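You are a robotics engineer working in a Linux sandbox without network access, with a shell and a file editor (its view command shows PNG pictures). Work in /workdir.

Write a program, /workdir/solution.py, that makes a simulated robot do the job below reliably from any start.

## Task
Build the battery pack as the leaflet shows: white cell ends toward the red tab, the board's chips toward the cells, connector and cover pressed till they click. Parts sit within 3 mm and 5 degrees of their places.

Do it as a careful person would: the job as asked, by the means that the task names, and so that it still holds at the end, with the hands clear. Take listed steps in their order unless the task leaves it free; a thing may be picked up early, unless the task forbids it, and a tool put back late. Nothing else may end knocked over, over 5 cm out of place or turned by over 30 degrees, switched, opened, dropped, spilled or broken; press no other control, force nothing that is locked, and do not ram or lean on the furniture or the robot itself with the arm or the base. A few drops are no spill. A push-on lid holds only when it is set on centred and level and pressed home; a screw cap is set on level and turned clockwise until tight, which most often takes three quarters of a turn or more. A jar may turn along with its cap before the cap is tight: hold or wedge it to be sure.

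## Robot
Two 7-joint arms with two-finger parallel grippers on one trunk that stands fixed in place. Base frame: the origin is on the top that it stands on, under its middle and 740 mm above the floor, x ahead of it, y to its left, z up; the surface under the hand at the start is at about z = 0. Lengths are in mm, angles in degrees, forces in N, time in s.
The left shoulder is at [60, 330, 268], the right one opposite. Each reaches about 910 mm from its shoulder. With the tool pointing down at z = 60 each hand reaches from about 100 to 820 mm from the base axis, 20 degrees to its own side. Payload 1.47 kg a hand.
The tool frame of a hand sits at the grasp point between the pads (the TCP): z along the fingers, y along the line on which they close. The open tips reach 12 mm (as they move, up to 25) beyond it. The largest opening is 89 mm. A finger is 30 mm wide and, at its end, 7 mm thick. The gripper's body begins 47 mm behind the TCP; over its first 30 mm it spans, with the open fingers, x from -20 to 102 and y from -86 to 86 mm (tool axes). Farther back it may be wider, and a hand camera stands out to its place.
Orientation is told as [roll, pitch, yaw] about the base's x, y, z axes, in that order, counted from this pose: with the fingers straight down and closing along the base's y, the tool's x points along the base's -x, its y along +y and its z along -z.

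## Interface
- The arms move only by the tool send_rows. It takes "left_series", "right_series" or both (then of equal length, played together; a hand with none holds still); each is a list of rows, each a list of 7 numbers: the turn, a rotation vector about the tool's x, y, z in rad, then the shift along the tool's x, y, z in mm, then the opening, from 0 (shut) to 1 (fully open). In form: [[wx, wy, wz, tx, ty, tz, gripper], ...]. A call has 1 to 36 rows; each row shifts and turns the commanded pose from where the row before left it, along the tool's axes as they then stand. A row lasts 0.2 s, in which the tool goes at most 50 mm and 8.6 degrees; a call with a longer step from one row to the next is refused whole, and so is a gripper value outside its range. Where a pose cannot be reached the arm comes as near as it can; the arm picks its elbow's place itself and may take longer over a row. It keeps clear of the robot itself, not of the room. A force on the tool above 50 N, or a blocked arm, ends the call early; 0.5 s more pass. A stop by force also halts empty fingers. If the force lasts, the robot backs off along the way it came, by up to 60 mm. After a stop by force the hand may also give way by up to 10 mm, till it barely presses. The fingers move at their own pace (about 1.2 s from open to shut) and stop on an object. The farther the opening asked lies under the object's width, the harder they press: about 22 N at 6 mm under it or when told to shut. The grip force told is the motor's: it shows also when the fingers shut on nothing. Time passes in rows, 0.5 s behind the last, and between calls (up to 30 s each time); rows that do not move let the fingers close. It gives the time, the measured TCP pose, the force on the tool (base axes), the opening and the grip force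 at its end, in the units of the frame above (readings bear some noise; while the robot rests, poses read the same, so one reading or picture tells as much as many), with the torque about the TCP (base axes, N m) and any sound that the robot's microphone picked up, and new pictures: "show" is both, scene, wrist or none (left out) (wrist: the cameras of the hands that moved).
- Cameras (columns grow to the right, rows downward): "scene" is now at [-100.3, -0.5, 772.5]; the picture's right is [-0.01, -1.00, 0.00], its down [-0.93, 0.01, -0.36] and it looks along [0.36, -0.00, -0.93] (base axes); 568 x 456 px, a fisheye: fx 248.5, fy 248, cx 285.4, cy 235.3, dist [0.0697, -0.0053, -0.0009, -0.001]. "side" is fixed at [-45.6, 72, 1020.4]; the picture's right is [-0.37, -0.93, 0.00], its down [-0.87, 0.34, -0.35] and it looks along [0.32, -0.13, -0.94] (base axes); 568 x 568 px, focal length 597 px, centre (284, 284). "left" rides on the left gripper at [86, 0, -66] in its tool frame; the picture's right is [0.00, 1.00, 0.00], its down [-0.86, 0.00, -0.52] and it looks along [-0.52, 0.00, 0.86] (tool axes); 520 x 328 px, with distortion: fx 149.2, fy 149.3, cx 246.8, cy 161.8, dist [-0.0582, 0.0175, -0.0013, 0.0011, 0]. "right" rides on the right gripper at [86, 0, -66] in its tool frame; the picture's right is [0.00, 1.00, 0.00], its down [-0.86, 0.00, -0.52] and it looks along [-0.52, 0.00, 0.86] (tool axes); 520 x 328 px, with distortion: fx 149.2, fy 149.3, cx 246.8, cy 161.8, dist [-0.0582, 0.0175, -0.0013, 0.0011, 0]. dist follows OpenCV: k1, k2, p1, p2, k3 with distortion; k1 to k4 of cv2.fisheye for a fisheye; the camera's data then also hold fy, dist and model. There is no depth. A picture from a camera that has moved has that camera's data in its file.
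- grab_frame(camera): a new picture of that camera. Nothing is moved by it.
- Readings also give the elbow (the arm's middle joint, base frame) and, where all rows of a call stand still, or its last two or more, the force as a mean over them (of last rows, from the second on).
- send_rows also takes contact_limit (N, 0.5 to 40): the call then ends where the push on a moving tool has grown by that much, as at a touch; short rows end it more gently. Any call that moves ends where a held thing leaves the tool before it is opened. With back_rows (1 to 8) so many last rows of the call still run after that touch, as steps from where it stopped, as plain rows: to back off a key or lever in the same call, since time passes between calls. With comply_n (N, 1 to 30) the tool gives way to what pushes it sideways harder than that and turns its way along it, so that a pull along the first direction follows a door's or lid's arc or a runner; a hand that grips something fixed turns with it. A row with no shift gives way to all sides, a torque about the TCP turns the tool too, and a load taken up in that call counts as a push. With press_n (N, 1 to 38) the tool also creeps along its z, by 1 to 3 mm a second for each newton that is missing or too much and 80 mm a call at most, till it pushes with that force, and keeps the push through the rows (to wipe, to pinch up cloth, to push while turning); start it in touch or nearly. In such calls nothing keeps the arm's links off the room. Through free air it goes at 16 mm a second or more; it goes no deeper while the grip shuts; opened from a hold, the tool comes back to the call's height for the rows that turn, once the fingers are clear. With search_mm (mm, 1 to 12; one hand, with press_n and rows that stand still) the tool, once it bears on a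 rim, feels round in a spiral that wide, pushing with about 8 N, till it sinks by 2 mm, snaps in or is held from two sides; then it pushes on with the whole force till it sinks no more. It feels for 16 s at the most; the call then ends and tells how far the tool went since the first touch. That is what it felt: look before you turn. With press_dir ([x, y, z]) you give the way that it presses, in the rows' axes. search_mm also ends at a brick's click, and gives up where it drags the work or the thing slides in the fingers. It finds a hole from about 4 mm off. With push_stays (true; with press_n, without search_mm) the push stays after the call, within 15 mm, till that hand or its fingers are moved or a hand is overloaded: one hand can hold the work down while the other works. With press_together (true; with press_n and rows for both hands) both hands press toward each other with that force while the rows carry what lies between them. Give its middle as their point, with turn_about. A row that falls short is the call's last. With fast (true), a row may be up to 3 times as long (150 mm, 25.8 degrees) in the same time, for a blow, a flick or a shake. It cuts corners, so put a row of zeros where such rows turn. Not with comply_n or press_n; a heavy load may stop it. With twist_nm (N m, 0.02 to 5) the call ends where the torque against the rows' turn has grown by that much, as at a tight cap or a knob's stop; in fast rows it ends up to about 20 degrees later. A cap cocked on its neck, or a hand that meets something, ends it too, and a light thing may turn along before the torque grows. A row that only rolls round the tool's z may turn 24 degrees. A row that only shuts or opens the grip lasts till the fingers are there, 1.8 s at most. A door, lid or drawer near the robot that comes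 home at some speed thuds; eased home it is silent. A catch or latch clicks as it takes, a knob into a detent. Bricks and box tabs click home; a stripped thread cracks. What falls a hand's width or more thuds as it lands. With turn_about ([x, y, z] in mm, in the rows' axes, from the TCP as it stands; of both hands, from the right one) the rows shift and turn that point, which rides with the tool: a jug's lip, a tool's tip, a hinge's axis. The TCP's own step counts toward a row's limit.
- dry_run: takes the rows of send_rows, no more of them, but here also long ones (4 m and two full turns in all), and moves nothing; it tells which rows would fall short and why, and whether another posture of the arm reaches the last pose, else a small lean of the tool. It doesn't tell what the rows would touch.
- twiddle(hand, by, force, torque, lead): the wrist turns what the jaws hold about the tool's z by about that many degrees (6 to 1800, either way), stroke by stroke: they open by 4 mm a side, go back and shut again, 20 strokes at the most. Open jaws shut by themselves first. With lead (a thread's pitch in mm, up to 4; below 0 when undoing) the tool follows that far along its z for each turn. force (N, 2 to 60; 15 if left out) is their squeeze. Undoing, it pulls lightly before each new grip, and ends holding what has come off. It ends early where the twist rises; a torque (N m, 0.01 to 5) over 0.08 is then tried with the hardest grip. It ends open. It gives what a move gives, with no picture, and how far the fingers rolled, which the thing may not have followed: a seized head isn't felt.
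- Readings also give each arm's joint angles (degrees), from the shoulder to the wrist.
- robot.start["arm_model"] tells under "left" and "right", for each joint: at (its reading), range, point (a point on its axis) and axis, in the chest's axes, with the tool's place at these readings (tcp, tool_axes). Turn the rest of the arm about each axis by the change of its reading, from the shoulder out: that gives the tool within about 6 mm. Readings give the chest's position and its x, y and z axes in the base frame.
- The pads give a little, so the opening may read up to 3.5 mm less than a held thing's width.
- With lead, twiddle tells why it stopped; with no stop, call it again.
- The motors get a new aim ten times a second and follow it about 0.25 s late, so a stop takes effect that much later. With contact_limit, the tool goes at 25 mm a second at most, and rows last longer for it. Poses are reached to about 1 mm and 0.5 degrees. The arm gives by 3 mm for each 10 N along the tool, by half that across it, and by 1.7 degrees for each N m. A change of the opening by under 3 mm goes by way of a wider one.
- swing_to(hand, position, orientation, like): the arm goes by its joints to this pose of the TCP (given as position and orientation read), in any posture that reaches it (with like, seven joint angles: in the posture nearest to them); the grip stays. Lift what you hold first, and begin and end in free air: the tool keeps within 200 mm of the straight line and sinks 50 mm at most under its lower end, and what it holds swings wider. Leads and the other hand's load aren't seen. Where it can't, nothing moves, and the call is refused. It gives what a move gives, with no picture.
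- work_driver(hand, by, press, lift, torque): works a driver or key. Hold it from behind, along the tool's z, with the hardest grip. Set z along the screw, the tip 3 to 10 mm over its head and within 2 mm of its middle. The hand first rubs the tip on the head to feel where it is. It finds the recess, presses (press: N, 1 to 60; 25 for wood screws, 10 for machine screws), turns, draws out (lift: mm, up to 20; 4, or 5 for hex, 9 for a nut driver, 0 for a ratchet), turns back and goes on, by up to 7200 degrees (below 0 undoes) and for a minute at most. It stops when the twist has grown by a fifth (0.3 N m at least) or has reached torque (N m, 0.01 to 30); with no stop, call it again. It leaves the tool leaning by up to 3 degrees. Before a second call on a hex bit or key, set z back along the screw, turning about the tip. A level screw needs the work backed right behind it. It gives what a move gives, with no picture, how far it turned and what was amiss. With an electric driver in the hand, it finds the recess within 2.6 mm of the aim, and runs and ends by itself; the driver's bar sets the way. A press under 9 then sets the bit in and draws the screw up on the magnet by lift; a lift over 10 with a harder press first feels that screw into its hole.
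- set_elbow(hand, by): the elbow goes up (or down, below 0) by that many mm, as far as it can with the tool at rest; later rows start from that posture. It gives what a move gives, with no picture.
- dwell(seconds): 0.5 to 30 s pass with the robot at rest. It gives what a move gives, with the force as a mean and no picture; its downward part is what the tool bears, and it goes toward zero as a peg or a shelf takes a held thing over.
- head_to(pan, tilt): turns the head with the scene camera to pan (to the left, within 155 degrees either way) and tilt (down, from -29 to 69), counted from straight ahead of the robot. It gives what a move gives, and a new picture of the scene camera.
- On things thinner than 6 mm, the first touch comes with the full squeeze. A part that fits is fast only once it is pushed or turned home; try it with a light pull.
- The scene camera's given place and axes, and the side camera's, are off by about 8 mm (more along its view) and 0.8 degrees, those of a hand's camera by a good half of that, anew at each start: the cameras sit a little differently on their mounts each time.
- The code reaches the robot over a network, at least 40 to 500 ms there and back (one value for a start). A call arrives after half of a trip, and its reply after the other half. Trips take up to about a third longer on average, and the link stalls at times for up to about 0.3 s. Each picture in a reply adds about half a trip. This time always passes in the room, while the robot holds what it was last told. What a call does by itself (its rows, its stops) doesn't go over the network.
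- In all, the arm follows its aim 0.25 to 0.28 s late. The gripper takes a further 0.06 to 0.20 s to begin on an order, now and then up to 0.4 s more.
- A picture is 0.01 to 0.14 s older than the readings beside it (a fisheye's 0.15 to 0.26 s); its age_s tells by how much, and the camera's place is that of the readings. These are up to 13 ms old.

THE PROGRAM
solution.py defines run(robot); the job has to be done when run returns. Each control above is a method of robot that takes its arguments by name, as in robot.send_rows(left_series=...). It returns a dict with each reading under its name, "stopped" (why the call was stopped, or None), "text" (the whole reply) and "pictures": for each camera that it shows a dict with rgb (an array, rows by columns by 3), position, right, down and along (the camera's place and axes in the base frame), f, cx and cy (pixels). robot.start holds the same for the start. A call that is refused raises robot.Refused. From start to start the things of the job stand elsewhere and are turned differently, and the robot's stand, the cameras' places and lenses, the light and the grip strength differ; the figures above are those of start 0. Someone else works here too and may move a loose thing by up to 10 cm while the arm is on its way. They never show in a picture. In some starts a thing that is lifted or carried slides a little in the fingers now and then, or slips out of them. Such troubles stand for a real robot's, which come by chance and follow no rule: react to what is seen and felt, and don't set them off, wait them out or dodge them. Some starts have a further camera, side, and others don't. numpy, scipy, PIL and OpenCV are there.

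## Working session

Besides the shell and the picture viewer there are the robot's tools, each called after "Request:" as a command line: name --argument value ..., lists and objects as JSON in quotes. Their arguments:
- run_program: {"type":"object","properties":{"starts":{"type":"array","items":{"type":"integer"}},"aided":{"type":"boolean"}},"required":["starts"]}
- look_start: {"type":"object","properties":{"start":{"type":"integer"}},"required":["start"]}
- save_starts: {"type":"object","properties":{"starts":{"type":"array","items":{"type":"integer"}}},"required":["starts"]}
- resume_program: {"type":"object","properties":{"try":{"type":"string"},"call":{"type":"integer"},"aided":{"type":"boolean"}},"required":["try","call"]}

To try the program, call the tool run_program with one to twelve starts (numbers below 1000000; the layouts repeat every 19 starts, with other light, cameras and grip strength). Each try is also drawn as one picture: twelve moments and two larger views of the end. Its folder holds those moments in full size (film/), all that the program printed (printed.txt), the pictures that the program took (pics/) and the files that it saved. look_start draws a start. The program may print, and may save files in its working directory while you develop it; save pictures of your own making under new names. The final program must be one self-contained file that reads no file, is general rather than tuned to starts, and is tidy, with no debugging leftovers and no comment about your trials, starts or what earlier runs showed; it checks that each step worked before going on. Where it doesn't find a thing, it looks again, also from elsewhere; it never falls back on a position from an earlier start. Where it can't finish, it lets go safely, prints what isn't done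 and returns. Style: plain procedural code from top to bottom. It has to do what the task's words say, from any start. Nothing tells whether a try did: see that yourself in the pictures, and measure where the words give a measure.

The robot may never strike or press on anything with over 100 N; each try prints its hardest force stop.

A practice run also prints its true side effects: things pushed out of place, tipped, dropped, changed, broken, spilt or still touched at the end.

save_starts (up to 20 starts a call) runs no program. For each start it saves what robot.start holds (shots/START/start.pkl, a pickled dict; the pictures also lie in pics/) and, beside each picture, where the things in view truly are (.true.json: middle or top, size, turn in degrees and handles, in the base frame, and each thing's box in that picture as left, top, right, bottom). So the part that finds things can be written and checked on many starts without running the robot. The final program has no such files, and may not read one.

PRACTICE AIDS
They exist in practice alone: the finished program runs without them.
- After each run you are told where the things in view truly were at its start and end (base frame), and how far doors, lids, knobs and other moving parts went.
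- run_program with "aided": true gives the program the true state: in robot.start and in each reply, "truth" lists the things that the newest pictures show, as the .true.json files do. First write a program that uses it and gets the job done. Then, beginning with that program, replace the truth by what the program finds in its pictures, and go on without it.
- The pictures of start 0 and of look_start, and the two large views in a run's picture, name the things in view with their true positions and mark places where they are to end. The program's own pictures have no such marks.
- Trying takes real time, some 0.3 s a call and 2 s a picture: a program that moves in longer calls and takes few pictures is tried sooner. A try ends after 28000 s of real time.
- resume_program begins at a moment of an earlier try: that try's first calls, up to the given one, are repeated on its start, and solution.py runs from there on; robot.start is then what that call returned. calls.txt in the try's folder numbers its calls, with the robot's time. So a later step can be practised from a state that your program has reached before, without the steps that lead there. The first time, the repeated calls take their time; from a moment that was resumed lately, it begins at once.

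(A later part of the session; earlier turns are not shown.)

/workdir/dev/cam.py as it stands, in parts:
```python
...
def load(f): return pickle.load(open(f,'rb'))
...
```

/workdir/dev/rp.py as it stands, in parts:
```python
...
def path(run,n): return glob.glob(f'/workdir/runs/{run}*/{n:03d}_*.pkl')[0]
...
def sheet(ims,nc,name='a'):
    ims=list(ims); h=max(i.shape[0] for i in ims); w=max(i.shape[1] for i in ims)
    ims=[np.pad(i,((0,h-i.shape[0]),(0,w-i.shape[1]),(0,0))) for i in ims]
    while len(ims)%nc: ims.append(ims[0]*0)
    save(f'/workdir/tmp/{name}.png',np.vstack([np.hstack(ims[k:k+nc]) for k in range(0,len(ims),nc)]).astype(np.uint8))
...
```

```bash
cd /workdir/dev; cat src/d_plan.py; cat z_dev.py
```

```text
# ---------------------------------------------------------------- planning

def approach(hand, pose, opening, skip=(), load=None):
    """The cost of coming down on a tool pose and the posture above it; None if it cannot be done."""
    spheres = hand_spheres(opening)
    points, radii = apply(pose, spheres[:, :3]), spheres[:, 3]
    if min(room_gap(points, radii).min(), body_gap(points, radii).min(), table_gap(points, radii, skip).min() + 1) < 0:
        return None
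    postures = postures_for(hand, pose)
    postures = postures[in_range(postures)]
    postures = postures[np.argsort(strain(hand, postures))]
    for batch in (postures[:3], postures[3:40]):
        if not len(batch):
            break
        gaps = gaps_of(hand, batch, opening, load, skip=skip)
        costs = strain(hand, batch) + np.maximum((15, 35, 0.8) - gaps, 0) @ (0.4, 0.25, 5)
        costs[np.any(gaps < (0, 0, -1), 1)] = np.inf
        for i in np.argsort(costs)[:3]:
            if costs[i] == np.inf or (len(batch) == 3 and gaps[i, 1] < 10):
                break
            above = nearest_posture(hand, at_height(pose, max(HOVER, pose[2, 3])), batch[i])
            if above is not None and np.abs(above - batch[i]).max() < 25:
                if np.all(gaps_of(hand, above, opening)[0, :2] > 0):
                    return costs[i], above
    return None


def grip_of(kind, across, height, opening, lean=0, along=0, roll=0):
    """A grip from above: the tool's pose in the thing's frame, and that pose as it counts at the seat.

    A leaning hand grips higher, so that its fingers' corners stay clear; a cell may be turned upright afterwards.
    """
    spare, slant = 5 if kind in ('cell', 'connector') else 0, math.radians(abs(lean))
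    start = turn('z', across) @ shift(x=along)
    end = shift(z=height + max(15 * math.sin(slant) - spare, 0) / math.cos(slant)) @ DOWN
    pose = start @ turn('x', roll) @ turn('y', lean) @ end
    return {'pose': pose, 'seated': start @ end if kind == 'cell' else pose, 'opening': opening,
            'cost': abs(lean) / (8 if spare else 3) + abs(along) / 12 + abs(roll) / 5}


def fitting_grips(kind, leans=(0,)):
    """The grips with which a part can go to its seat."""
    across, height, opening = GRIP[kind][:3]
    return [grip_of(kind, across + flip, height, opening, lean, GRIP_OFFSET.get(kind, 0))
            for lean in leans for flip in (0, 180)]


def fetching_grips(kind):
    """The grips with which a part can be put elsewhere on the table."""
    grips = fitting_grips(kind, (0, 15, -15, 30, -30))
    if kind == 'connector':
        grips += [grip_of(kind, across, 23, 52, lean) for across in (90, -90) for lean in (0, 15, -15, 30, -30)]
    if kind == 'cell':
        grips += [grip_of(kind, flip, 21.5, 28, lean, along, roll) for flip in (0, 180) for along in (0, 24, -24)
                  for lean in (0, 20, -20, 40, -40, 55, -55) for roll in (0, 10, -10)]
    return grips


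def pick_ways(things, grips):
    """The ways to pick one of these things up, the best first."""
    ways = []
    for thing, hand, grip in itertools.product(things, HANDS, grips):
        found = approach(hand, thing['pose'] @ grip['pose'], grip['opening'], [thing])
        if found:
            cost = found[0] + grip['cost'] + (hand != NOW['hand'])
            ways.append({'thing': thing, 'hand': hand, 'grip': grip, 'above': found[1], 'cost': cost})
    return sorted(ways, key=lambda way: way['cost'])


def seat_way(hand, grip, seat, shell):
    """The best way to bring a part to its seat: the cost, the posture above it, the tool in the shell's frame."""
    kind, middle, yaws = seat
    ways = []
    for yaw in yaws:
        local = level(*middle, yaw) @ grip
        found = approach(hand, shell @ local, GRIP[kind][3], THINGS)
        if found:
            ways.append((*found, local))
    return min(ways, key=lambda way: way[0], default=None)


def direct_way(things, seat, leans=(0,)):
    """The best way for one hand to take one of these things straight to the seat."""
    best = {'cost': math.inf, 'seat cost': math.inf}
    for way in pick_ways(things, fitting_grips(seat[0], leans)):
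        if way['cost'] >= best['cost']:
            break
        found = seat_way(way['hand'], way['grip']['seated'], seat, of_kind('shell')[0]['pose'])
        if found and way['cost'] + found[0] < best['cost']:
            best = {**way, 'cost': way['cost'] + found[0], 'seat cost': found[0]}
    return best


def shell_is_handy(pose):
    """Whether both hands reach the outermost seats of a shell at this pose with ease."""
    for seat, hand in itertools.product((SEATS[0], SEATS[3], SEATS[-2]), HANDS):
        found = seat_way(hand, fitting_grips(seat[0])[0]['pose'], seat, pose)
        if not found or found[0] > 6:
            return False
    return True


def free_spots(thing, margin):
    """Poses on the open table at which a thing has room, the nearest first."""
    size, pose = np.array(SIZE[thing['kind']]), thing['pose']
    rim = np.array([(x, y, 0) for x in np.linspace(-0.5, 0.5, int(size[0] / 20) + 3) * size[0]
                    for y in np.linspace(-0.5, 0.5, 3) * size[1]])
    if thing['kind'] == 'shell':
        rim = np.vstack([rim, [(134, y, 0) for y in (-15, 15)], [(x, 47, 0) for x in (40, 60, 80)]])
    places = table_grid(range(180, 500, 20), range(-400, 401, 20), size[2] / 2).reshape(-1, 3)
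    spots = []
    for yaw in range(-90, 91, 15 if thing['kind'] == 'shell' else 45):
        axes = turn('z', heading(pose[:3, 0]) + yaw)
        points = places[:, None] + apply(axes, rim)
        gaps = np.minimum(room_gap(points, 50), body_gap(points, 70))
        for other in THINGS:
            if other is not thing:
                for box in boxes_of(other):
                    gaps = np.minimum(gaps, box_gap(points, *box))
        spots += [(np.linalg.norm(place - pose[:3, 3]) + abs(yaw), shift(*place) @ axes)
                  for place in places[gaps.min(1) > margin]]
    return [spot for _, spot in sorted(spots, key=lambda pair: pair[0])]


def nearest_way(hand, choices, like):
    """Of some tool poses in free air, each with a cost of its own, the posture that is easiest to take."""
    ways = []
    for cost, pose in choices:
        found = approach(hand, pose, OPENING[hand], load=HELD.get(hand))
        if found and found[0] < 12:
            ways.append((cost + found[0] + np.abs(found[1] - like).max() / 50, found[1]))
    return min(ways, key=lambda way: way[0], default=(0, None))[1]


def lookout(hand, point, distance):
    """A posture from which the hand's camera sees a point of the table from about this far, or None."""
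    choices = []
    for yaw, lean in itertools.product(range(0, 360, 45), (0, 20)):
        pose = level(*point, 0, yaw) @ turn('y', lean) @ DOWN
        pose = pose @ shift(*-(MOUNT[hand][:3, 3] + distance * np.array([-0.34, 0, 0.94])))
        sight = np.linspace(apply(pose, MOUNT[hand][:3, 3]), (*point, 10), 12)
        if pose[2, 3] > 60 and body_gap(sight, 15).min() > 0:
            choices.append((lean / 20, pose))
    return nearest_way(hand, choices, posture_of(hand))


def meeting(giver, held, kind):
    """Where the hands can meet to pass a part on: the giver's posture, the taker's just short of it, and its grip."""
    taker, ways = OTHER[giver], []
    roll = heading(held[:3, 2]) - 90 * SIDE[taker]
    for x, yaw, lean, grip in itertools.product((260, 320, 380), (0, 25, -25), (35, 50), fitting_grips(kind)):
        giving = level(x, 0, 190, yaw) @ turn('x', SIDE[taker] * lean) @ DOWN @ turn('z', -roll)
        taking = giving @ held @ grip['pose'] @ shift(z=-70)
        found = approach(giver, giving, OPENING[giver]), approach(taker, taking, grip['opening'])
        if all(found) and np.linalg.norm(taking[:3, 0] - giving[:3, 0]) > 1:
            gap = gaps_of(taker, found[1][1], grip['opening'], other=found[0][1])[0, 1]
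            ways.append((found[0][0] + found[1][0] + max(50 - gap, 0), [found[0][1], found[1][1]], grip['pose']))
    if not ways:
        raise Setback('the hands find no place to meet')
    return min(ways, key=lambda way: way[0])[1:]


# ---------------------------------------------------------------- development only
import pickle, time
np.set_printoptions(linewidth=200, precision=1, suppress=True)
LOG = open('log.txt', 'w')
def log(*a):
    print('%6.1f' % NOW['reply']['t'], *a, file=LOG, flush=True)
COUNT=[0]
_view_of=view_of
def view_of(camera,picture):
    COUNT[0]+=1; r=NOW['reply']
    pickle.dump({'pic':picture,'truth':r.get('truth'),'read':{k:v for k,v in r.items() if k not in('pictures','text','truth')},'cam':camera,'held':{h:(v[0]['kind'],v[1]) for h,v in HELD.items()},
      'state':pickle.dumps(([{k:v for k,v in t.items() if k!='views'} for t in THINGS],LOAD,ROOM,MOUNT,TINT,HELD,AIM,OPENING,BARRED))},open('%03d_%s.pkl'%(COUNT[0],camera),'wb'))
    return _view_of(camera,picture)
_call=call
def call(control,**a):
    try: r=_call(control,**a)
    except NOW['robot'].Refused as e:
        log('REFUSED',control,str(e)[:150],np.array(a.get('like',0)),posture_of(a.get('hand','left'))); raise
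    if control=='swing_to':
        d=np.abs(posture_of(a['hand'])-a['like']).max()
        if d>3 or r['stopped']: log('  swing off',d,np.array(a['like']),posture_of(a['hand']),r['stopped'])
    elif r['stopped'] and 'contact_limit' not in a: log('  STOP',r['stopped'])
    if r.get('heard'): log('  heard',r['heard'])
    return r
_move=move
def move(hand,pose,**k):
    q=posture_of(hand); d=apart(AIM[hand],pose); ok=_move(hand,pose,**k); e=apart(tool(hand),pose)
    if (e>3 and not NOW['reply']['stopped'] and 'press_n' not in k) or np.abs(posture_of(hand)-q).max()>8+d/3: log('  move err %.1f d %.0f'%(e,d),q,posture_of(hand))
    return ok
_travel=travel
def travel(hand,goal):
    try: _travel(hand,goal)
    except Setback:
        log('  no travel',hand,posture_of(hand),goal,gaps_of(hand,[posture_of(hand),goal],OPENING[hand],HELD.get(hand),posture_of(OTHER[hand])).ravel()); raise
class Setback(Exception):
    def __init__(s,m): super().__init__(m); log('SETBACK',m,'#%d'%COUNT[0])
def pp(P): return '(%.1f %.1f %.1f|%.1f)'%(*P[:3,3],heading(P[:3,0]))
_fit=fit
def fit(views,thing,reaches,calibrate=False):
    b=thing['pose']; r=_fit(views,thing,reaches,calibrate)
    log('    fit #%d'%COUNT[0],thing['kind'],pp(thing['pose']),'d',pp(inverse(b)@thing['pose']),(np.array(r[0])*100).astype(int),'%.0f'%r[1]); return r
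def wrap_log(name,show):
    f=globals()[name]
    def g(*a,**k):
        r=f(*a,**k); log(name,show(r,*a,**k)); return r
    globals()[name]=g
def pre_log(name,show):
    f=globals()[name]
    def g(*a,**k):
        log(name,show(*a,**k)); return f(*a,**k)
    globals()[name]=g
wrap_log('press',lambda r,h,f:'%g N -> z %.1f F %s'%(f,r,NOW['reply'][h+'_wrist_force']))
wrap_log('press_home',lambda r,h,s,c:'%s %.1f %s'%(s[0],*r))
wrap_log('lower',lambda r,h,p,l:'z %.1f of %.1f %s'%(tool(h)[2,3],p[2,3],bool(NOW['reply']['stopped'])))
wrap_log('search',lambda r,k,n=None:str({x:missing(x) for x in k if missing(x)})+' '+' '.join(t['kind'][:2]+'(%.0f,%.0f)'%tuple(t['pose'][:2,3]) for t in THINGS if t['kind'] in k))
wrap_log('measure_table',lambda r,v:str({k:int(x) for k,x in ROOM.items()}))
pre_log('pick',lambda w,u:'%s %s cost %.1f grip %.1f %s %s'%(w['thing']['kind'],w['hand'],w['cost'],w['grip']['cost'],pp(w['thing']['pose']),w['above']))
pre_log('set_down',lambda h,s,o:pp(s[1]))
wrap_log('fill',lambda r,s:'DONE %d %s'%(len(LOAD['shell']),s[0]))

_recover=recover
def recover():
    t=NOW.get('lost'); n=len(LOAD['holder']); _recover()
    if t and t['kind'] in('plate','board') and len(LOAD['holder'])==n:
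        log('LOSTPART',t['kind'],pp(t['pose'])); look_down_on(t['pose'][:2,3]); raise Failure('lost part')
_persist=persist
def persist(step,*a):
    try: return _persist(step,*a)
    except Failure as e:
        log('FAILURE',e)
        if step is not fill or HELD: raise
```

```bash
cd /workdir/dev; cat src/e_job.py
```

```text
# ---------------------------------------------------------------- looking

def look(hand):
    return view_of(hand, send(hand, np.zeros((1, 6)), show='wrist')['pictures'][hand])


def survey():
    """Look over the table with the head's camera, and measure the table."""
    ROOM.update(back=-400, front=1000, right=-1000, left=1000)
    view = view_of('scene', call('head_to', pan=0, tilt=69)['pictures']['scene'])
    measure_table(view)
    return view


def look_down_on(point):
    """A view of a point of the table from well above, by whichever hand can; None if neither can."""
    first = NOW['hand'] if HELD else 'left' if point[1] > 0 else 'right'
    for hand in [first] if HELD else [first, OTHER[first]]:
        posture = lookout(hand, point, 280)
        if posture is not None:
            with contextlib.suppress(Setback):
                use(hand)
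                travel(hand, posture)
                return look(hand)
    return None


def missing(kind):
    """How many things of a kind are not accounted for."""
    count = sum(not thing['rough'] for thing in of_kind(kind)) + sum(thing['kind'] == kind for thing, _ in HELD.values())
    count += sum(part[0] == kind for load in LOAD.values() for part in load)
    return max(sum(seat[0] == kind for seat in SEATS), 1) - count


def search(kinds, near=None):
    """Look from place to place, first about where a thing last was, till nothing of these kinds is missing."""
    points = [(400, -80), (380, -350), (150, -440), (120, -130), (120, 130), (150, 440), (400, 350), (400, 80)]
    if near is not None:
        points = [near + offset for offset in ((0, 0), (-80, 0), (0, 100), (0, -100))] + sorted(
            points, key=lambda point: math.dist(point, near))
    for point in points:
        wanted = [kind for kind in kinds if missing(kind) > 0]
        view = look_down_on(point) if wanted else None
        for kind in wanted if view else ():
            notice(view, kind, point, 250)


def the(kind):
    if not of_kind(kind):
        search([kind])
    if not of_kind(kind):
        raise Failure(f'the {kind} is not to be found')
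    return of_kind(kind)[0]


def lose_sight(thing):
    """Look for a thing that is not where it was."""
    forget(thing)
    search([thing['kind']], thing['pose'][:2, 3])
    raise Setback(f'the {thing["kind"]} was not where it was last seen')


def look_closely(hand, thing):
    """Place a thing exactly, and what lies next to it. A fixture also has to fit the view that was kept of it."""
    view, kind, place = look(hand), thing['kind'], thing['pose'][:3, 3]
    for other in THINGS:
        if other is not thing and min(box_gap(place, *box) for box in boxes_of(other)) < 80:
            track([view], other, (4, 1))
    if kind in FIXTURES:
        found = track([*thing.get('views', ()), view], thing)
        found = track([view], thing, firmness=15) or found
    else:
        found = any(other is thing for other in notice(view, kind, place[:2], 130))
    if not found:
        lose_sight(thing)
    return view


def look_at_whole(hand, thing, like):
    """Go to where the camera sees all of the shell or cover, in a posture like the given one, and place it exactly."""
    stand = at_height(thing['pose'], HOVER)
    choices = [(0, stand @ turn('z', yaw) @ DOWN @ shift(-45)) for yaw in (90, -90)]
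    choices += [(3, stand @ turn('z', yaw) @ DOWN @ shift(25, y)) for yaw in (0, 180) for y in (85, -85)]
    posture = nearest_way(hand, choices, like)
    thing['views'] = []
    if posture is not None:
        travel(hand, posture)
        thing['views'] = [look_closely(hand, thing)]


def calibrate(hand):
    """Find how the camera sits on the hand, from pictures of the shell from all sides."""
    make_room()
    use(hand)
    shell, postures = the('shell'), []
    for yaw, x, z, lean, roll in ((90, 45, 78, 0, 0), (45, 0, 130, 20, 0), (0, -30, 78, 0, 0), (315, 0, 90, 0, 20),
                                  (270, 0, 78, 0, 0), (225, 0, 130, 20, 0), (180, -30, 78, 0, 0), (135, 0, 90, 0, -20)):
        pose = shell['pose'] @ turn('z', yaw) @ shift(x, 0, z - 6) @ turn('y', lean) @ turn('x', roll) @ DOWN
        found = approach(hand, pose, OPENING[hand])
        postures += [found[1]] if found and found[0] < 7 else []
    views = []
    for posture in sorted(postures, key=lambda posture: -posture[6] * np.sign(posture_of(hand)[6])):
        with contextlib.suppress(Setback):
            travel(hand, posture)
            views.append(look(hand))
    if len(views) < 4:
        raise Setback(f'the {hand} camera got too few pictures of the shell')
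    trial = dict(shell)
    shares, hold = fit(views, trial, (18, 12, 6, 3, 1, 1), calibrate=True)
    if min(shares) < 0.55 or hold < 50:
        lose_sight(shell)
    shell.update(pose=trial['pose'], rough=False)
    MOUNT[hand] = inverse(views[0]['carrier']) @ views[0]['pose']
    return views


# ---------------------------------------------------------------- handling

def lower(hand, pose, limit):
    """Go down gently till the pose is reached or something pushes back. Tells how far from it the tool stopped."""
    move(hand, pose, step=3, contact_limit=limit)
    return apart(tool(hand), pose)


def press(hand, force):
    """Press down with a steady force. Tells the TCP's height then."""
    send(hand, np.zeros((5, 6)), press_n=force)
    AIM[hand] = at_height(AIM[hand], tool(hand)[2, 3] - 0.45 * force)
    return tool(hand)[2, 3]


def grip_and_lift(hand, thing, pose):
    """Shut the fingers on a thing that has this pose in the tool frame, and lift it."""
    set_opening(hand, 0)
    forget(thing)
    thing['views'] = []
    HELD[hand] = thing, pose
    check_held(hand)
    rise(hand, HOVER)
    check_held(hand)


def pick(way, held_as):
    """Look at a thing from close by, grip it and lift it."""
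    hand, thing, grip = way['hand'], way['thing'], way['grip']
    use(hand)
    set_opening(hand, grip['opening'])
    before = thing['pose']
    if thing['kind'] == 'cover':
        look_at_whole(hand, thing, way['above'])
    travel(hand, way['above'])
    if 'slot' in thing:
        look_closely(hand, the('holder'))
        thing['pose'] = the('holder')['pose'] @ level(*thing['slot'][1], thing['slot'][2])
    else:
        look_closely(hand, thing)
    pose = thing['pose'] @ grip['pose']
    if apart(before, thing['pose']) > 12 or np.linalg.norm(turn_between(before, thing['pose'])) > 15:
        raise Setback(f'the {thing["kind"]} lies otherwise than it seemed')
    if approach(hand, pose, grip['opening'], [thing]) is None:
        raise Setback(f'there is no room for the fingers at the {thing["kind"]}')
    line_up(hand, shift(z=21) @ pose)
    if lower(hand, pose, 6) > 3:
        BARRED.append((hand, way['above']))
        raise Setback(f'the fingers did not get down to the {thing["kind"]}')
    if 'slot' in thing:
        LOAD['holder'].remove(thing['slot'])
    grip_and_lift(hand, thing, inverse(grip[held_as]))


def check_cell(hand):
    """See at which finger the white end of a held cell is."""
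    view, (thing, pose) = look(hand), HELD[hand]
    check_held(hand)
    near = apply(tool(hand) @ pose, [0, 0, 0])
    near += 9 * (view['pose'][:3, 3] - near) / math.dist(view['pose'][:3, 3], near)
    along = np.outer(np.arange(24, 30), (tool(hand) @ pose)[:3, 0])
    if sample(view, layer(view, 'green'), near + along).sum() > sample(view, layer(view, 'green'), near - along).sum():
        HELD[hand] = thing, pose @ turn('z', 180)


def let_go(hand, opening):
    thing, pose = HELD.pop(hand)
    thing['pose'] = tool(hand) @ pose
    set_opening(hand, opening)
    return thing


def spot_way(hand, thing, grip, opening, margin, suits=lambda spot: True):
    """A way to put a thing on a free spot that suits: the posture above it and the tool's pose there, or None."""
    for spot in free_spots(thing, margin)[:400]:
        found = approach(hand, spot @ grip, opening, [thing])
        if found and found[0] < 9 and suits(spot):
            return found[1], spot @ grip
    return None


def set_down(hand, spot, opening):
    """Carry the held thing to a spot and leave it there."""
    travel(hand, spot[0])
    move(hand, shift(z=18) @ spot[1])
    lower(hand, shift(z=-2) @ spot[1], 4)
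    check_held(hand)
    thing = let_go(hand, opening)
    thing['pose'] = level(*thing['pose'][:2, 3], SIZE[thing['kind']][2] / 2, heading(thing['pose'][:3, 0]))
    thing.pop('slot', None)
    THINGS.append(thing)
    rise(hand, HOVER)


def put_aside(way, margin, suits):
    """Take a thing to a free spot of the table that suits. Tells whether there is one."""
    hand, grip = way['hand'], way['grip']
    spot = spot_way(hand, way['thing'], grip['pose'], grip['opening'], margin, suits)
    if spot:
        pick(way, 'pose')
        set_down(hand, spot, grip['opening'])
    return bool(spot)


def put_away(hand):
    """Lay down whatever the hand holds."""
    thing, pose = HELD[hand]
    thing['pose'], opening = tool(hand) @ pose, min(width(hand) + 12, 88)
    for margin in (30, 8):
        spot = spot_way(hand, thing, inverse(pose), opening, margin)
        if spot:
            return set_down(hand, spot, opening)
    raise Setback(f'there is no room to lay the {thing["kind"]} down')


def make_room():
    """Move the shell out onto the open table if the hands cannot work well where it lies. Tells whether it moved."""
    if shell_is_handy(the('shell')['pose']):
        return False
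    search(LOOSE)
    return any(put_aside(way, 12, shell_is_handy) for way in pick_ways([the('shell')], fetching_grips('shell'))[:3])


def hand_over(giver, upright):
    """Pass a part that was picked up lying flat to the other hand, which takes it by its top edge."""
    taker, (thing, held) = OTHER[giver], HELD[giver]
    kind = thing['kind'].split()[1]
    postures, grip = meeting(giver, held @ upright, kind)
    set_opening(taker, GRIP[kind][2])
    for hand, posture in zip((giver, taker), postures):
        travel(hand, posture)
    pose = tool(giver) @ held @ upright @ grip
    for back in (30, 20):
        AIM[taker] = tool(taker)
        move(taker, pose @ shift(z=-back))
    AIM[taker] = tool(taker)
    if lower(taker, pose, 5) < 3:
        set_opening(taker, 0)
        del HELD[giver]
        HELD[taker] = {'kind': kind}, inverse(grip)
        NOW['hand'] = taker
        set_opening(giver, GRIP[thing['kind']][3])
    free = OTHER[NOW['hand']]
    move(free, AIM[free] @ shift(z=-60), step=8)
    use(NOW['hand'])
    check_held(NOW['hand'])


# ---------------------------------------------------------------- building

def fetch(seat):
    """Get a part for a seat into a hand that can put it in; an awkward one is first put where that is easy."""
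    kind = seat[0]
    if kind != 'cover' and not the('shell').get('views'):
        look_at_whole(NOW['hand'], the('shell'), posture_of(NOW['hand']))
    if not LOAD['shell'] and make_room():
        return
    things = of_kind(kind) + [{'kind': kind, 'pose': the('holder')['pose'] @ level(*slot[1], slot[2]), 'slot': slot}
                              for slot in LOAD['holder'] if slot[0] == kind]
    if not things:
        search([kind])
        raise Setback(f'no {kind} is at hand')
    way = direct_way(things, seat)
    if way['cost'] > 6 and kind in LEANS:
        way = direct_way(things, seat, LEANS[kind])
    if way['cost'] > 10:
        for other in pick_ways([thing for thing in things if 'slot' not in thing], fetching_grips(kind))[:1]:
            if other['cost'] < way['cost'] - 4 and put_aside(
                    other, 40, lambda spot: direct_way([{'kind': kind, 'pose': spot}], seat)['cost'] < 6):
                return
    if way['seat cost'] > 6 and make_room():
        return
    if way['cost'] == math.inf:
        BARRED.clear()
        lose_sight(the('holder') if 'slot' in things[0] else things[0])
    pick(way, 'seated')
    if kind == 'cell':
        check_cell(way['hand'])


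def lay_cell(hand, seat, pose):
    """Let a cell down between its plates as far as the fingers go, let it drop home and see that it lies right."""
    line_up(hand, shift(z=24) @ pose)
    if lower(hand, shift(z=12.3) @ pose, 6) > 4:
        raise Setback('something is in the way of the cell')
    check_held(hand)
    cell = let_go(hand, GRIP['cell'][3])
    rise(hand, HOVER)
    home = cell['pose'] = the('shell')['pose'] @ shift(*seat[1])
    if not track([look(hand)], cell, (4, 1)) or apart(cell['pose'], home) > 3.5:
        NOW['lost'] = cell
        raise Setback('the cell did not drop into its bay')


def slot_in(hand, kind, pose, clicks):
    """Push the held part down into its seat, a little to the sides if it rides on a rim."""
    for x, y in NUDGES:
        line_up(hand, shift(z=20 if kind == 'cover' else 14) @ pose @ shift(x, y))
        lower(hand, shift(z=-6) @ pose @ shift(x, y), 8)
        short = press(hand, 18 if kind == 'cover' else 6) - pose[2, 3]
        check_held(hand)
        if NOW['clicks'] > clicks or (kind != 'cover' and abs(short) < (3 if kind == 'connector' else 5)):
            return
        if short < 0:
            break
    raise Setback(f'the {kind} does not go into its seat')


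def press_home(hand, seat, clicks):
    """Press on a part with shut fingers. Tells how far its top stands above where it should be, and if it holds."""
    kind, middle, _ = seat
    top = (the('shell')['pose'] @ shift(*middle))[2, 3] + SIZE[kind][2] / 2
    pose = at_height(AIM[hand], top + np.abs(AIM[hand][2, :3]) @ (15, 0, tip_reach(0)))
    move(hand, shift(z=13) @ pose)
    set_opening(hand, 0)
    lower(hand, shift(z=-5) @ pose, 4)
    for force in (6, 14, 24, 34) if kind in ('connector', 'cover') else (5, 14):
        excess = press(hand, force) - pose[2, 3]
        home = NOW['clicks'] > clicks if kind in ('connector', 'cover') else excess < 1.5
        if home or not -2.5 < excess < 5:
            break
    move(hand, shift(z=13) @ pose, step=5)
    return excess, home


def insert(hand, seat):
    """Look at the shell, put the held part into its seat and make sure that it is home."""
    kind, (thing, held), shell, clicks = seat[0], HELD[hand], the('shell'), NOW['clicks']
    way = seat_way(hand, inverse(held), seat, shell['pose'])
    if way is None:
        put_away(hand)
        raise Setback(f'the {hand} hand cannot put the {kind} in')
    if not shell.get('views'):
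        look_at_whole(hand, shell, way[1])
    travel(hand, way[1])
    look_closely(hand, shell)
    pose = shell['pose'] @ way[2]
    shell['views'] = []
    move(hand, at_height(pose, HOVER))
    check_held(hand)
    if kind == 'cell':
        return lay_cell(hand, seat, pose)
    slot_in(hand, kind, pose, clicks)
    released = AIM[hand]
    let_go(hand, GRIP[kind][3])
    excess, home = press_home(hand, seat, clicks)
    if excess < -2.5:
        NOW['lost'] = thing
        raise Setback(f'the {kind} is not in its seat')
    if not home:
        set_opening(hand, GRIP[kind][3] + 3)
        lower(hand, released, 6)
        grip_and_lift(hand, thing, held)
        raise Setback(f'the {kind} did not go home')
    rise(hand, HOVER)


def fill(seat):
    """Fill one seat."""
    for _ in range(4):
        if HELD:
            insert(next(iter(HELD)), seat)
            LOAD['shell'].append((*seat[:2], seat[2][0]))
            return
        fetch(seat)
    raise Setback(f'no {seat[0]} came to hand')


def recover():
    """After a setback, raise the hands and look for a part that got away."""
    for hand in HANDS:
        rise(hand, HOVER)
        check_held(hand)
    thing = NOW.pop('lost', None)
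    if thing and 'slot' in thing and math.dist(thing['pose'][:2, 3], (the('holder')['pose'] @ shift(*thing['slot'][1]))[:2, 3]) < 10 and thing['pose'][2, 3] > 16:
        LOAD['holder'].append(thing['slot'])
    elif thing and thing['kind'] in LOOKS:
        search([thing['kind']], thing['pose'][:2, 3])


def persist(step, *arguments):
    """Do a step, and again after each setback; a part that keeps failing is laid down and taken anew."""
    for attempt in range(20):
        try:
            if attempt:
                recover()
            if attempt % 4 == 3 and HELD:
                put_away(next(iter(HELD)))
            return step(*arguments)
        except Setback as setback:
            reason = setback
    raise Failure(str(reason))


def park_both():
    for hand in HANDS:
        park(hand)


def prepare():
    """Find out how the room and the things stand, and how the cameras sit."""
    survey()
    for hand in HANDS:
        view_of(hand, NOW['robot'].start['pictures'][hand])
    persist(park_both)
    view = survey()
    for kind in FIXTURES:
        notice(view, kind, (0, 0), 1000)
    search(['shell'], the('shell')['pose'][:2, 3])
    track([view for hand in HANDS for view in persist(calibrate, hand)], the('leaflet'), (32, 16, 8, 4, 1), least=0)
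    for thing in THINGS:
        thing['rough'] = thing['kind'] not in ('shell', 'leaflet')
    search(LOOSE)


def run(robot):
    NOW.update(robot=robot, reply=robot.start, hand='right', clicks=0)
    LOAD.update(holder=list(SLOTS), shell=[])
    for hand in HANDS:
        AIM[hand], OPENING[hand] = tool(hand), 88.5
    try:
        prepare()
        for seat in SEATS:
            persist(fill, seat)
    except Failure as failure:
        print(f'Stopped: {failure}. Not built in:', ', '.join(seat[0] for seat in SEATS[len(LOAD['shell']):]))
    for hand in HANDS:
        with contextlib.suppress(Setback):
            rise(hand, HOVER)
            if hand in HELD:
                put_away(hand)
            park(hand)
```

```bash
cd /workdir/dev; cat rp.py; cat mkres.py; cat chk.py; cat lg.py; cat lg2.py; cat ed.py; cat mk.sh; cat h1.py; ls /workdir /workdir/tries 2>/dev/null | head -80
```

```text
"""replay helpers: restore the program's state at a logged picture"""
import sys,glob,re,time,os,pickle; sys.path.insert(0,'/workdir/dev')
from cam import load,save
from layouts import truth as truth0
D='/workdir/dev/'
exec(compile(''.join(open(f).read() for f in sorted(glob.glob(D+'src/*.py'))),'sol','exec'),globals())
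np.set_printoptions(linewidth=200,precision=1,suppress=True)
KIND={'battery shell':'shell','battery cell':'cell','battery cover':'cover','connector block':'connector','contact plate':'plate','protection board':'board','slotted plate holder':'holder','ribbed cell holder':'rack'}
def thing_of(o):
    k=KIND.get(o['name'])
    if not k: return None
    P=level(*o['centre'],o['yaw'])
    if k=='shell': P=P@shift(-8.5,-11.2,0)
    if k=='plate' and o['size'][0]<o['size'][1]: P=P@turn('z',90)
    if k in('holder','rack'): P=at_height(P,2)
    return {'kind':k,'pose':P}
def pp(P): return '(%.1f %.1f %.1f|%.1f)'%(*P[:3,3],heading(P[:3,0]))
def path(run,n): return glob.glob(f'/workdir/runs/{run}*/{n:03d}_*.pkl')[0]
def at(run,n):
    f=path(run,n); d=load(f); NOW.update(reply=d['read'],hand=d['cam'] if d['cam'] in HANDS else 'right',clicks=0)
    for g,s in zip((THINGS,LOAD,ROOM,MOUNT,TINT,HELD,AIM,OPENING,BARRED),pickle.loads(d['state'])):
        g.clear(); g.extend(s) if isinstance(g,list) else g.update(s)
    v=view_of(d['cam'],d['pic']); v['file']=f; v['truth']=[t for t in map(thing_of,d['truth'] or []) if t]; return v
def layout(s): return [t for t in map(thing_of,truth0(s%19)) if t]
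COL={'table':(90,130,200),'green':(0,220,0),'red':(255,0,0),'navy':(0,0,255),'pale':(255,255,200),'dark':(0,0,0)}
def layer_image(v): return np.clip(sum(v['layers'][k][...,None]*np.array(c) for k,c in COL.items()),0,255).astype(np.uint8)
def sheet(ims,nc,name='a'):
    ims=list(ims); h=max(i.shape[0] for i in ims); w=max(i.shape[1] for i in ims)
    ims=[np.pad(i,((0,h-i.shape[0]),(0,w-i.shape[1]),(0,0))) for i in ims]
    while len(ims)%nc: ims.append(ims[0]*0)
    save(f'/workdir/tmp/{name}.png',np.vstack([np.hstack(ims[k:k+nc]) for k in range(0,len(ims),nc)]).astype(np.uint8))
def wire(im,v,pose,size,s,col):
    C=box_corners(pose,size)
    for a,b in itertools.combinations(range(8),2):
        if bin(a^b).count('1')==1:
            L=np.linspace(C[a],C[b],12)
            if apply(inverse(v['pose']),L)[:,2].min()>5: cv2.polylines(im,[((project(v,L)+.5)*s*8-4).astype(np.int32)],False,col,1,cv2.LINE_AA,3)
def draw(v,things=None,s=1,around=None,r=60,col=(255,255,0),layers=False):
    im=cv2.resize(layer_image(v) if layers else v['rgb'].astype(np.uint8),None,fx=s,fy=s,interpolation=cv2.INTER_CUBIC)
    for t in THINGS if things is None else things:
        for p,z in boxes_of(t): wire(im,v,p,z,s,col)
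    if around is not None:
        x,y=(project(v,np.array(around,float))*s).astype(int); R=int(r*s); im=np.pad(im,((3*R,3*R),(3*R,3*R),(0,0)))[y+2*R:y+4*R,x+2*R:x+4*R].copy()
    cv2.putText(im,re.sub(r'.*start|\.pkl','',v['file']),(5,15),0,.5,(255,0,255),1); return im
STARTS=tuple(int(re.search(r"\d+",os.path.basename(f))[0]) for f in sorted(glob.glob("/workdir/tmp/mount*.pkl")))
def files(s,tag='*',run='012'): return sorted(glob.glob(f'/workdir/runs/{run}_start{s}/[0-9][0-9][0-9]_{tag}.pkl'))
def old_world(s):
    THINGS.clear(); MOUNT.clear(); TINT.clear(); HELD.clear(); LOAD.update(holder=list(SLOTS),shell=[]); OPENING.update(left=88,right=88)
    ROOM.update(right=-560,left=560,back=-50,front=700); MOUNT.update(load(f'/workdir/tmp/mount{s}.pkl')[0])
def old(f):
    d=load(f); NOW['reply']=d['read']; HELD.clear()
    for h,(k,P) in d['held'].items(): HELD[h]=({'kind':k},P)
    v=view_of(d['cam'],d['pic']); v['truth']=[t for t in map(thing_of,d['truth']) if t]; v['file']=f; return v
def leaflet_of(s):
    o=[o for T in [truth0(s%19)]+[load(f)['truth'] for f in files(s)[:8]] for o in T if o['name']=='leaflet'][0]; return level(*o['centre'][:2],0,wrap(o['yaw']+90+90)%180-90)@shift(-96,0,0)
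def marks(im,v,t,s,reach=1):
    P,N=edge_marks(v,t,reach,screens(t['kind'])); W=apply(t['pose'],P); e=np.sum(apply(inverse(v['pose']),W)*N,1)
    for p,x in zip(project(v,W),e): cv2.circle(im,tuple(((p+.5)*s).astype(int)),1,(255,0,255) if np.isnan(x) else (255,255,0) if abs(x)<.8 else (255,0,0),-1)
    return im
"""mkres.py run n -> z_res.py restoring the state at picture n; prints the call number"""
import sys,glob,base64,pickle; from cam import load
d=load(glob.glob(f'/workdir/runs/{sys.argv[1]}/{int(sys.argv[2]):03d}_*.pkl')[0]); t=d['read']['t']
open('z_res.py','w').write('''
import base64
def restore(robot):
    NOW.update(robot=robot, reply=robot.start, hand=%r, clicks=0)
    for g,s in zip((THINGS,LOAD,ROOM,MOUNT,TINT,HELD,AIM,OPENING,BARRED),pickle.loads(base64.b64decode(%r))):
        g.clear(); g.extend(s) if isinstance(g,list) else g.update(s)
'''%(d['cam'],base64.b64encode(d['state'])))
print([l.split()[0] for l in open(f'/workdir/runs/{sys.argv[1]}/calls.txt') if abs(float(l.split()[1])-t)<.11],t)
"""judge the tries of a run from the logs (the tool's reply holds the true end state)"""
import sys,glob,re
for f in sorted(glob.glob(f'/workdir/runs/{sys.argv[1]}*/log.txt'),key=lambda f:int(re.search(r'start(\d+)',f)[1])):
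    s=int(re.search(r'start(\d+)',f)[1]); L=open(f).read()
    print(f'{s}(L{s%19}) done {len(re.findall("fill DONE",L))} setbacks {L.count("SETBACK")} t {L.strip().splitlines()[-1].split()[0]}',open(f.replace('log.txt','printed.txt')).read()[-100:].strip(),end=' | ')
print()
import sys,re,glob
pat=sys.argv[2]; n=int(sys.argv[3]) if len(sys.argv)>3 else 6; w=int(sys.argv[4]) if len(sys.argv)>4 else 170
for f in sorted(glob.glob(f'/workdir/runs/{sys.argv[1]}*/log.txt'),key=lambda f:int(re.search(r'start(\d+)',f)[1])):
    s=re.search(r'start(\d+)',f)[1]; seen=set(); k=0
    for l in open(f):
        if not re.search(pat,l): continue
        l=re.sub(r'\[[^\]]*\]',lambda m:re.sub(r'-?\d+\.\d*',lambda v:'%.0f'%float(v[0]),m[0]) if m[0].count('.')>4 else m[0],l)
        l=re.sub(r'(\.\d)\d+',r'\1',re.sub(r' +',' ',l)).strip().replace('[ ','[').replace(' ]',']'); key=l.split(' ',1)[1][:48]
        if key in seen: continue
        seen.add(key); k+=1
        if k<=n: print(f'{s}(L{int(s)%19})',l[:w])
import sys,re,glob
f=glob.glob(f'/workdir/runs/{sys.argv[1]}*/log.txt')[0]; a,b=float(sys.argv[2]),float(sys.argv[3]); skip=sys.argv[4] if len(sys.argv)>4 else 'swing off'; last=None
for l in open(f):
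    if not a<=float(l.split()[0])<=b or re.search(skip,l): continue
    l=re.sub(r'\[[^\]]*\]',lambda m:re.sub(r'-?\d+\.\d*',lambda v:'%.0f'%float(v[0]),m[0]) if m[0].count('.')>4 else m[0],l)
    l=re.sub(r'(\.\d)\d+',r'\1',re.sub(r' +',' ',l)).strip().replace('[ ','[').replace(' ]',']').replace('swing_to it found no way there; nothing moved ','')
    k=l.split(' ',1)[1]
    if k!=last: print(l[:150])
    last=k
def sub(f,a,b,n=1):
    p='/workdir/dev/'+(f if f.endswith('.py') else 'src/'+{'a':'a_core','b':'b_move','c':'c_see','d':'d_plan','e':'e_job'}[f]+'.py'); s=open(p).read()
    assert s.count(a)>=1,(f,a[:60]); assert n==0 or s.count(a)==n,(f,a[:60],s.count(a)); open(p,'w').write(s.replace(a,b))
#!/bin/bash
cd /workdir/dev; cat "$@" > ../solution.py; python3 -m pyflakes ../solution.py 2>/dev/null | grep -v redefinition | head
from fe3 import *
for L in (7,2):
  world(L)
  for kind in ('plate','board'):
    for giver in HANDS:
      for s in (90,-90):
        g=fitting_grips('flat '+kind)[0]; held=inverse(g['pose'])@turn('x',s); OPENING[giver]=0
        if kind=='plate' and held[0,2]>0: continue
        t=time.time(); q,gr=meeting(giver,held,kind); A=links(giver,q[0])[0,3]; B=A@held@gr; qb=nearest_posture(OTHER[giver],B,q[1]); OPENING[giver]=SIZE['flat '+kind][kind=='board']
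        print(L,kind,giver,s,q[0].astype(int),q[1].astype(int),A[:3,3].round(),A[:3,2].round(1),B[:3,2].round(1),gaps_of(OTHER[giver],qb,16,other=q[0]).astype(int),'%.1fs'%(time.time()-t))
/workdir:
dev
pics
runs
shots
solution.py
start0
tmp
```

```bash
cd /workdir; ls runs | tr '\n' ' '; echo; grep -l LOSTPART runs/*/log.txt; grep -h "not in the hand" runs/01[5679]*/log.txt | head -20; cat dev/fe3.py | head -40; cat dev/ex11.py
```

```text
002_start9 003_start9 004_start9 005_start9 006_start9 007_start9 008_start9 009_start28 010_start28 011_start104 011_start123 011_start142 011_start161 011_start47 011_start66 011_start85 011_start9 012_start19 012_start20 012_start24 012_start26 012_start29 012_start30 012_start31 012_start32 012_start33 012_start34 012_start36 012_start37 013_start27 013_start46 013_start65 015_start22 016_start59 016_start60 016_start61 016_start63 016_start67 016_start70 017_start103 017_start76 017_start77 017_start81 017_start83 017_start87 017_start88 017_start89 017_start90 017_start91 017_start93 017_start94 018_start27 019_start102 019_start106 019_start108 019_start96 020_start102 
runs/017_start90/log.txt
runs/017_start91/log.txt
 361.4 SETBACK the plate is not in the hand #34
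 447.5 SETBACK the plate is not in the hand #37
 401.3 SETBACK the cell is not in the hand #53
 474.3 SETBACK the cell is not in the hand #62
 788.7 SETBACK the connector is not in the hand #102
 211.9 SETBACK the plate is not in the hand #33
 220.7 SETBACK the plate is not in the hand #34
 446.2 SETBACK the cell is not in the hand #56
 473.8 SETBACK the cell is not in the hand #59
 498.2 SETBACK the cell is not in the hand #61
 518.8 SETBACK the cell is not in the hand #63
 546.9 SETBACK the cell is not in the hand #66
 567.4 SETBACK the cell is not in the hand #68
 588.5 SETBACK the cell is not in the hand #70
 612.1 SETBACK the cell is not in the hand #73
 636.9 SETBACK the cell is not in the hand #76
 660.7 SETBACK the cell is not in the hand #78
 681.1 SETBACK the cell is not in the hand #80
 702.0 SETBACK the cell is not in the hand #82
 728.6 SETBACK the cell is not in the hand #85
from rp import *
RO,LF=load('/workdir/tmp/rooms.pkl')
def world(L):
    THINGS.clear(); HELD.clear(); BARRED.clear(); OPENING.update(left=16,right=16); NOW.update(hand='right')
    T=layout(L); THINGS.extend(t for t in T if t['kind'] not in('plate','board')); LOAD.update(holder=list(SLOTS),shell=[])
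    if not of_kind('holder'):
        b=[t for t in T if t['kind']=='board'][0]['pose']; p=np.mean([t['pose'][:3,3] for t in T if t['kind']=='plate'],0); d=b[:3,3]-p
        THINGS.append({'kind':'holder','pose':level(*b[:2,3],2,heading(d)-90)@shift(0,-40,0)})
    THINGS.append({'kind':'leaflet','pose':LF[L]}); ROOM.update(RO[L])
    for t in THINGS: t['rough']=False
def slots(kind): return [{'kind':kind,'pose':of_kind('holder')[0]['pose']@level(*s[1],s[2]),'slot':s} for s in LOAD['holder'] if s[0]==kind]
def show(w): return '%s%.0f'%(w['hand'][0],w['cost']) if w and w['cost']<1e9 else '--'
if __name__=='__main__':
  for L in [int(a) for a in sys.argv[1:]] or range(19):
    world(L); sh=of_kind('shell')[0]['pose']; o='L%d seats '%L
    for h in HANDS:
        o+=h[0]+':'+','.join('%.0f'%w[0] if w else '-' for w in [seat_way(h,fitting_grips(s[0])[0]['pose'],s,sh) for s in (SEATS[0],SEATS[3],SEATS[4],SEATS[-2],SEATS[-1])])+' '
    o+='| slots '+' '.join(show((pick_ways([t],fitting_grips(t['kind'],LEANS[t['kind']])) or [None])[0]) for t in slots('plate')+slots('board'))
    o+=' | co '+' '.join(show((pick_ways([t],fetching_grips(t['kind'])) or [None])[0]) for t in of_kind('connector')+of_kind('cover'))
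    o+=' | cells '
    for t in of_kind('cell'):
        w=(pick_ways([t],fitting_grips('cell')) or [None])[0]
        if not w or w['cost']>6:
            o+='(%d,%d)'%tuple(t['pose'][:2,3])+show((pick_ways([t],fitting_grips('cell',(0,15,-15,30,-30))) or [None])[0])+'/'+show((pick_ways([t],fetching_grips('cell')) or [None])[0])+' '
    print(o,flush=True)

def run(robot):
    restore(robot); h=next(iter(HELD)); seat=SEATS[0]; shell=the('shell'); held=HELD[h][1]
    for x,y in ((0,0),(2.5,0),(-2.5,0),(0,2),(0,-2),(2.5,2),(-2.5,-2),(3.5,-2.5),(-3.5,2.5)):
        b=shell['pose']; track([look(h)],shell); log('shell moved',pp(inverse(b)@shell['pose']))
        way=seat_way(h,inverse(held),seat,shell['pose']); pose=shell['pose']@way[2]
        line_up(h,shift(z=14)@pose@shift(x,y)); lower(h,shift(z=-6)@pose@shift(x,y),4); t=NOW['reply']['t']
        r=send(h,np.zeros((2,6)),press_n=8,search_mm=5)
        log('OFF',x,y,'->',(inverse(pose)@tool(h))[:3,3],'%.1fs'%(r['t']-t),r['stopped'],r['text'].split('\n')[-1][:200])
        AIM[h]=tool(h); move(h,shift(z=14)@AIM[h],step=4); move(h,at_height(pose,HOVER))
```

View /workdir/start0/pics/000_side.png

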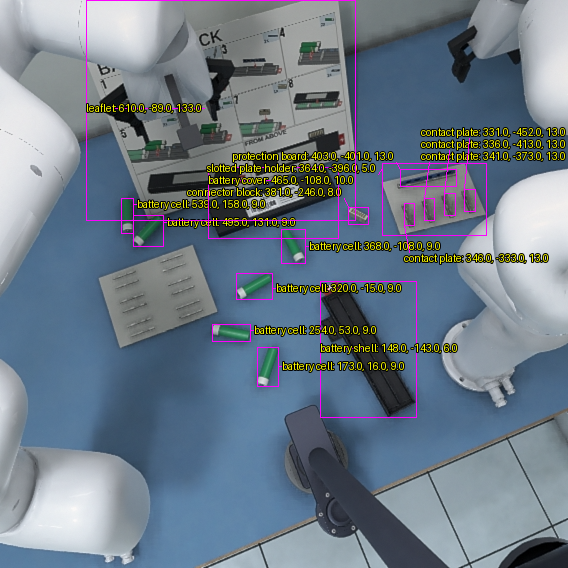

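```bash
cd /workdir/dev; export OMP_NUM_THREADS=1; grep -h -B6 -A4 LOSTPART ../runs/017_start9[01]/log.txt | cut -c1-160; ls ../runs/017_start90/*.pkl | tail -3;  ls ../runs/017_start91/*.pkl | tail -3; ls ../runs/015_start22/*.pkl | tail -3; grep -n "SETBACK" ../runs/015_start22/log.txt ../runs/017_start94/log.txt | cut -c1-140 | head
```

```text
 207.8 lower z 36.2 of 36.0 False
 211.9 SETBACK the plate is not in the hand #33
 211.9 pick plate left cost 0.0 grip 0.0 (244.3 -265.1 13.0|-31.5) [72.8 38.7 -0.  87.3  0.  54.  41.3]
 214.7     fit #34 holder (276.5 -261.2 2.0|-121.3) d (-0.1 0.5 0.0|0.1) [99] 152
 219.3 lower z 35.5 of 36.0 False
 220.7 SETBACK the plate is not in the hand #34
 223.5 LOSTPART plate (245.3 -264.6 12.5|-31.5)
 230.6 FAILURE lost part
 230.6 pick plate left cost 1.0 grip 0.0 (265.5 -231.2 13.0|-31.3) [69.9 34.  -0.  95.3  0.  50.8 38.6]
 237.2   swing off 6.2500000000000036 [34.8  4.5  0.1 95.2  0.  80.4 40.1] [28.8  4.5  6.4 95.1 -0.6 80.5 40.5] None
 241.4     fit #36 holder (276.4 -261.3 2.0|-121.4) d (0.1 -0.1 0.0|-0.1) [99] 152
--
 139.6     fit #30 holder (336.7 -306.5 2.0|-111.2) d (0.2 -0.3 0.0|-0.2) [100] 114
 143.3 lower z 35.6 of 36.0 False
 149.1   swing off 0.7999999999999906 [  49.6   -9.7    0.   155.8    0.    34.  -124. ] [  49.1   -9.2    0.8  155.     0.    34.  -124.1] stopped (left hand):
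 149.1 SETBACK the left arm was stopped on its way: stopped (left hand): the held thing left the tool; the commanded pose is now the measured one #30
 149.1   no travel left [  49.1   -9.2    0.8  155.     0.    34.  -124.1] [  49.6   -9.7    0.   155.8    0.    34.  -124. ] [232.7 129.8  34.6 234.1 126.4  33
 149.1 SETBACK the plate is not in the hand #30
 149.1 LOSTPART plate (278.5 71.8 56.1|6.1)
 151.4 FAILURE lost part
 151.4 pick plate left cost 0.5 grip 0.0 (320.6 -278.8 13.0|-21.2) [66.8 47.2 -0.  72.7  0.  60.1 45.7]
 158.0     fit #32 holder (336.7 -305.7 2.0|-111.1) d (-0.7 -0.3 0.0|0.1) [99] 152
 161.7 lower z 35.9 of 36.0 False
../runs/017_start90/206_left.pkl
../runs/017_start90/207_left.pkl
../runs/017_start90/208_left.pkl
../runs/017_start91/075_left.pkl
../runs/017_start91/076_left.pkl
../runs/017_start91/077_left.pkl
../runs/015_start22/036_left.pkl
../runs/015_start22/037_left.pkl
../runs/015_start22/038_left.pkl
../runs/015_start22/log.txt:69: 226.3 SETBACK the plate does not go into its seat #31
../runs/015_start22/log.txt:96: 275.2 SETBACK the plate does not go into its seat #32
../runs/015_start22/log.txt:130: 336.4 SETBACK the plate did not go home #33
../runs/015_start22/log.txt:137: 361.4 SETBACK the plate is not in the hand #34
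../runs/015_start22/log.txt:174: 447.5 SETBACK the plate is not in the hand #37
../runs/017_start94/log.txt:97: 386.2 SETBACK the cell is not in the hand #44
../runs/017_start94/log.txt:128: 491.8 SETBACK the left arm was stopped on its way: stopped (left hand): the held thing left the tool; the c
../runs/017_start94/log.txt:130: 491.8 SETBACK the cell is not in the hand #57
../runs/017_start94/log.txt:166: 609.9 SETBACK the shell was not where it was last seen #72
../runs/017_start94/log.txt:171: 621.2 SETBACK the shell was not where it was last seen #75
```

```bash
cd /workdir/dev; export OMP_NUM_THREADS=1; cat > t6.py <<'E'
from rp import *
ims=[]
for run,n in (('017_start90',33),('017_start90',34),('017_start90',36),('017_start91',31),('015_start22',36),('015_start22',38)):
    d=load(path(run,n)); im=cv2.resize(d['pic']['rgb'],None,fx=1.5,fy=1.5,interpolation=cv2.INTER_CUBIC); cv2.putText(im,f'{run} {n}',(5,15),0,.5,(255,0,255),1); ims.append(im)
sheet(ims,2)
E
python3 t6.py
```

```text
(no output)
```

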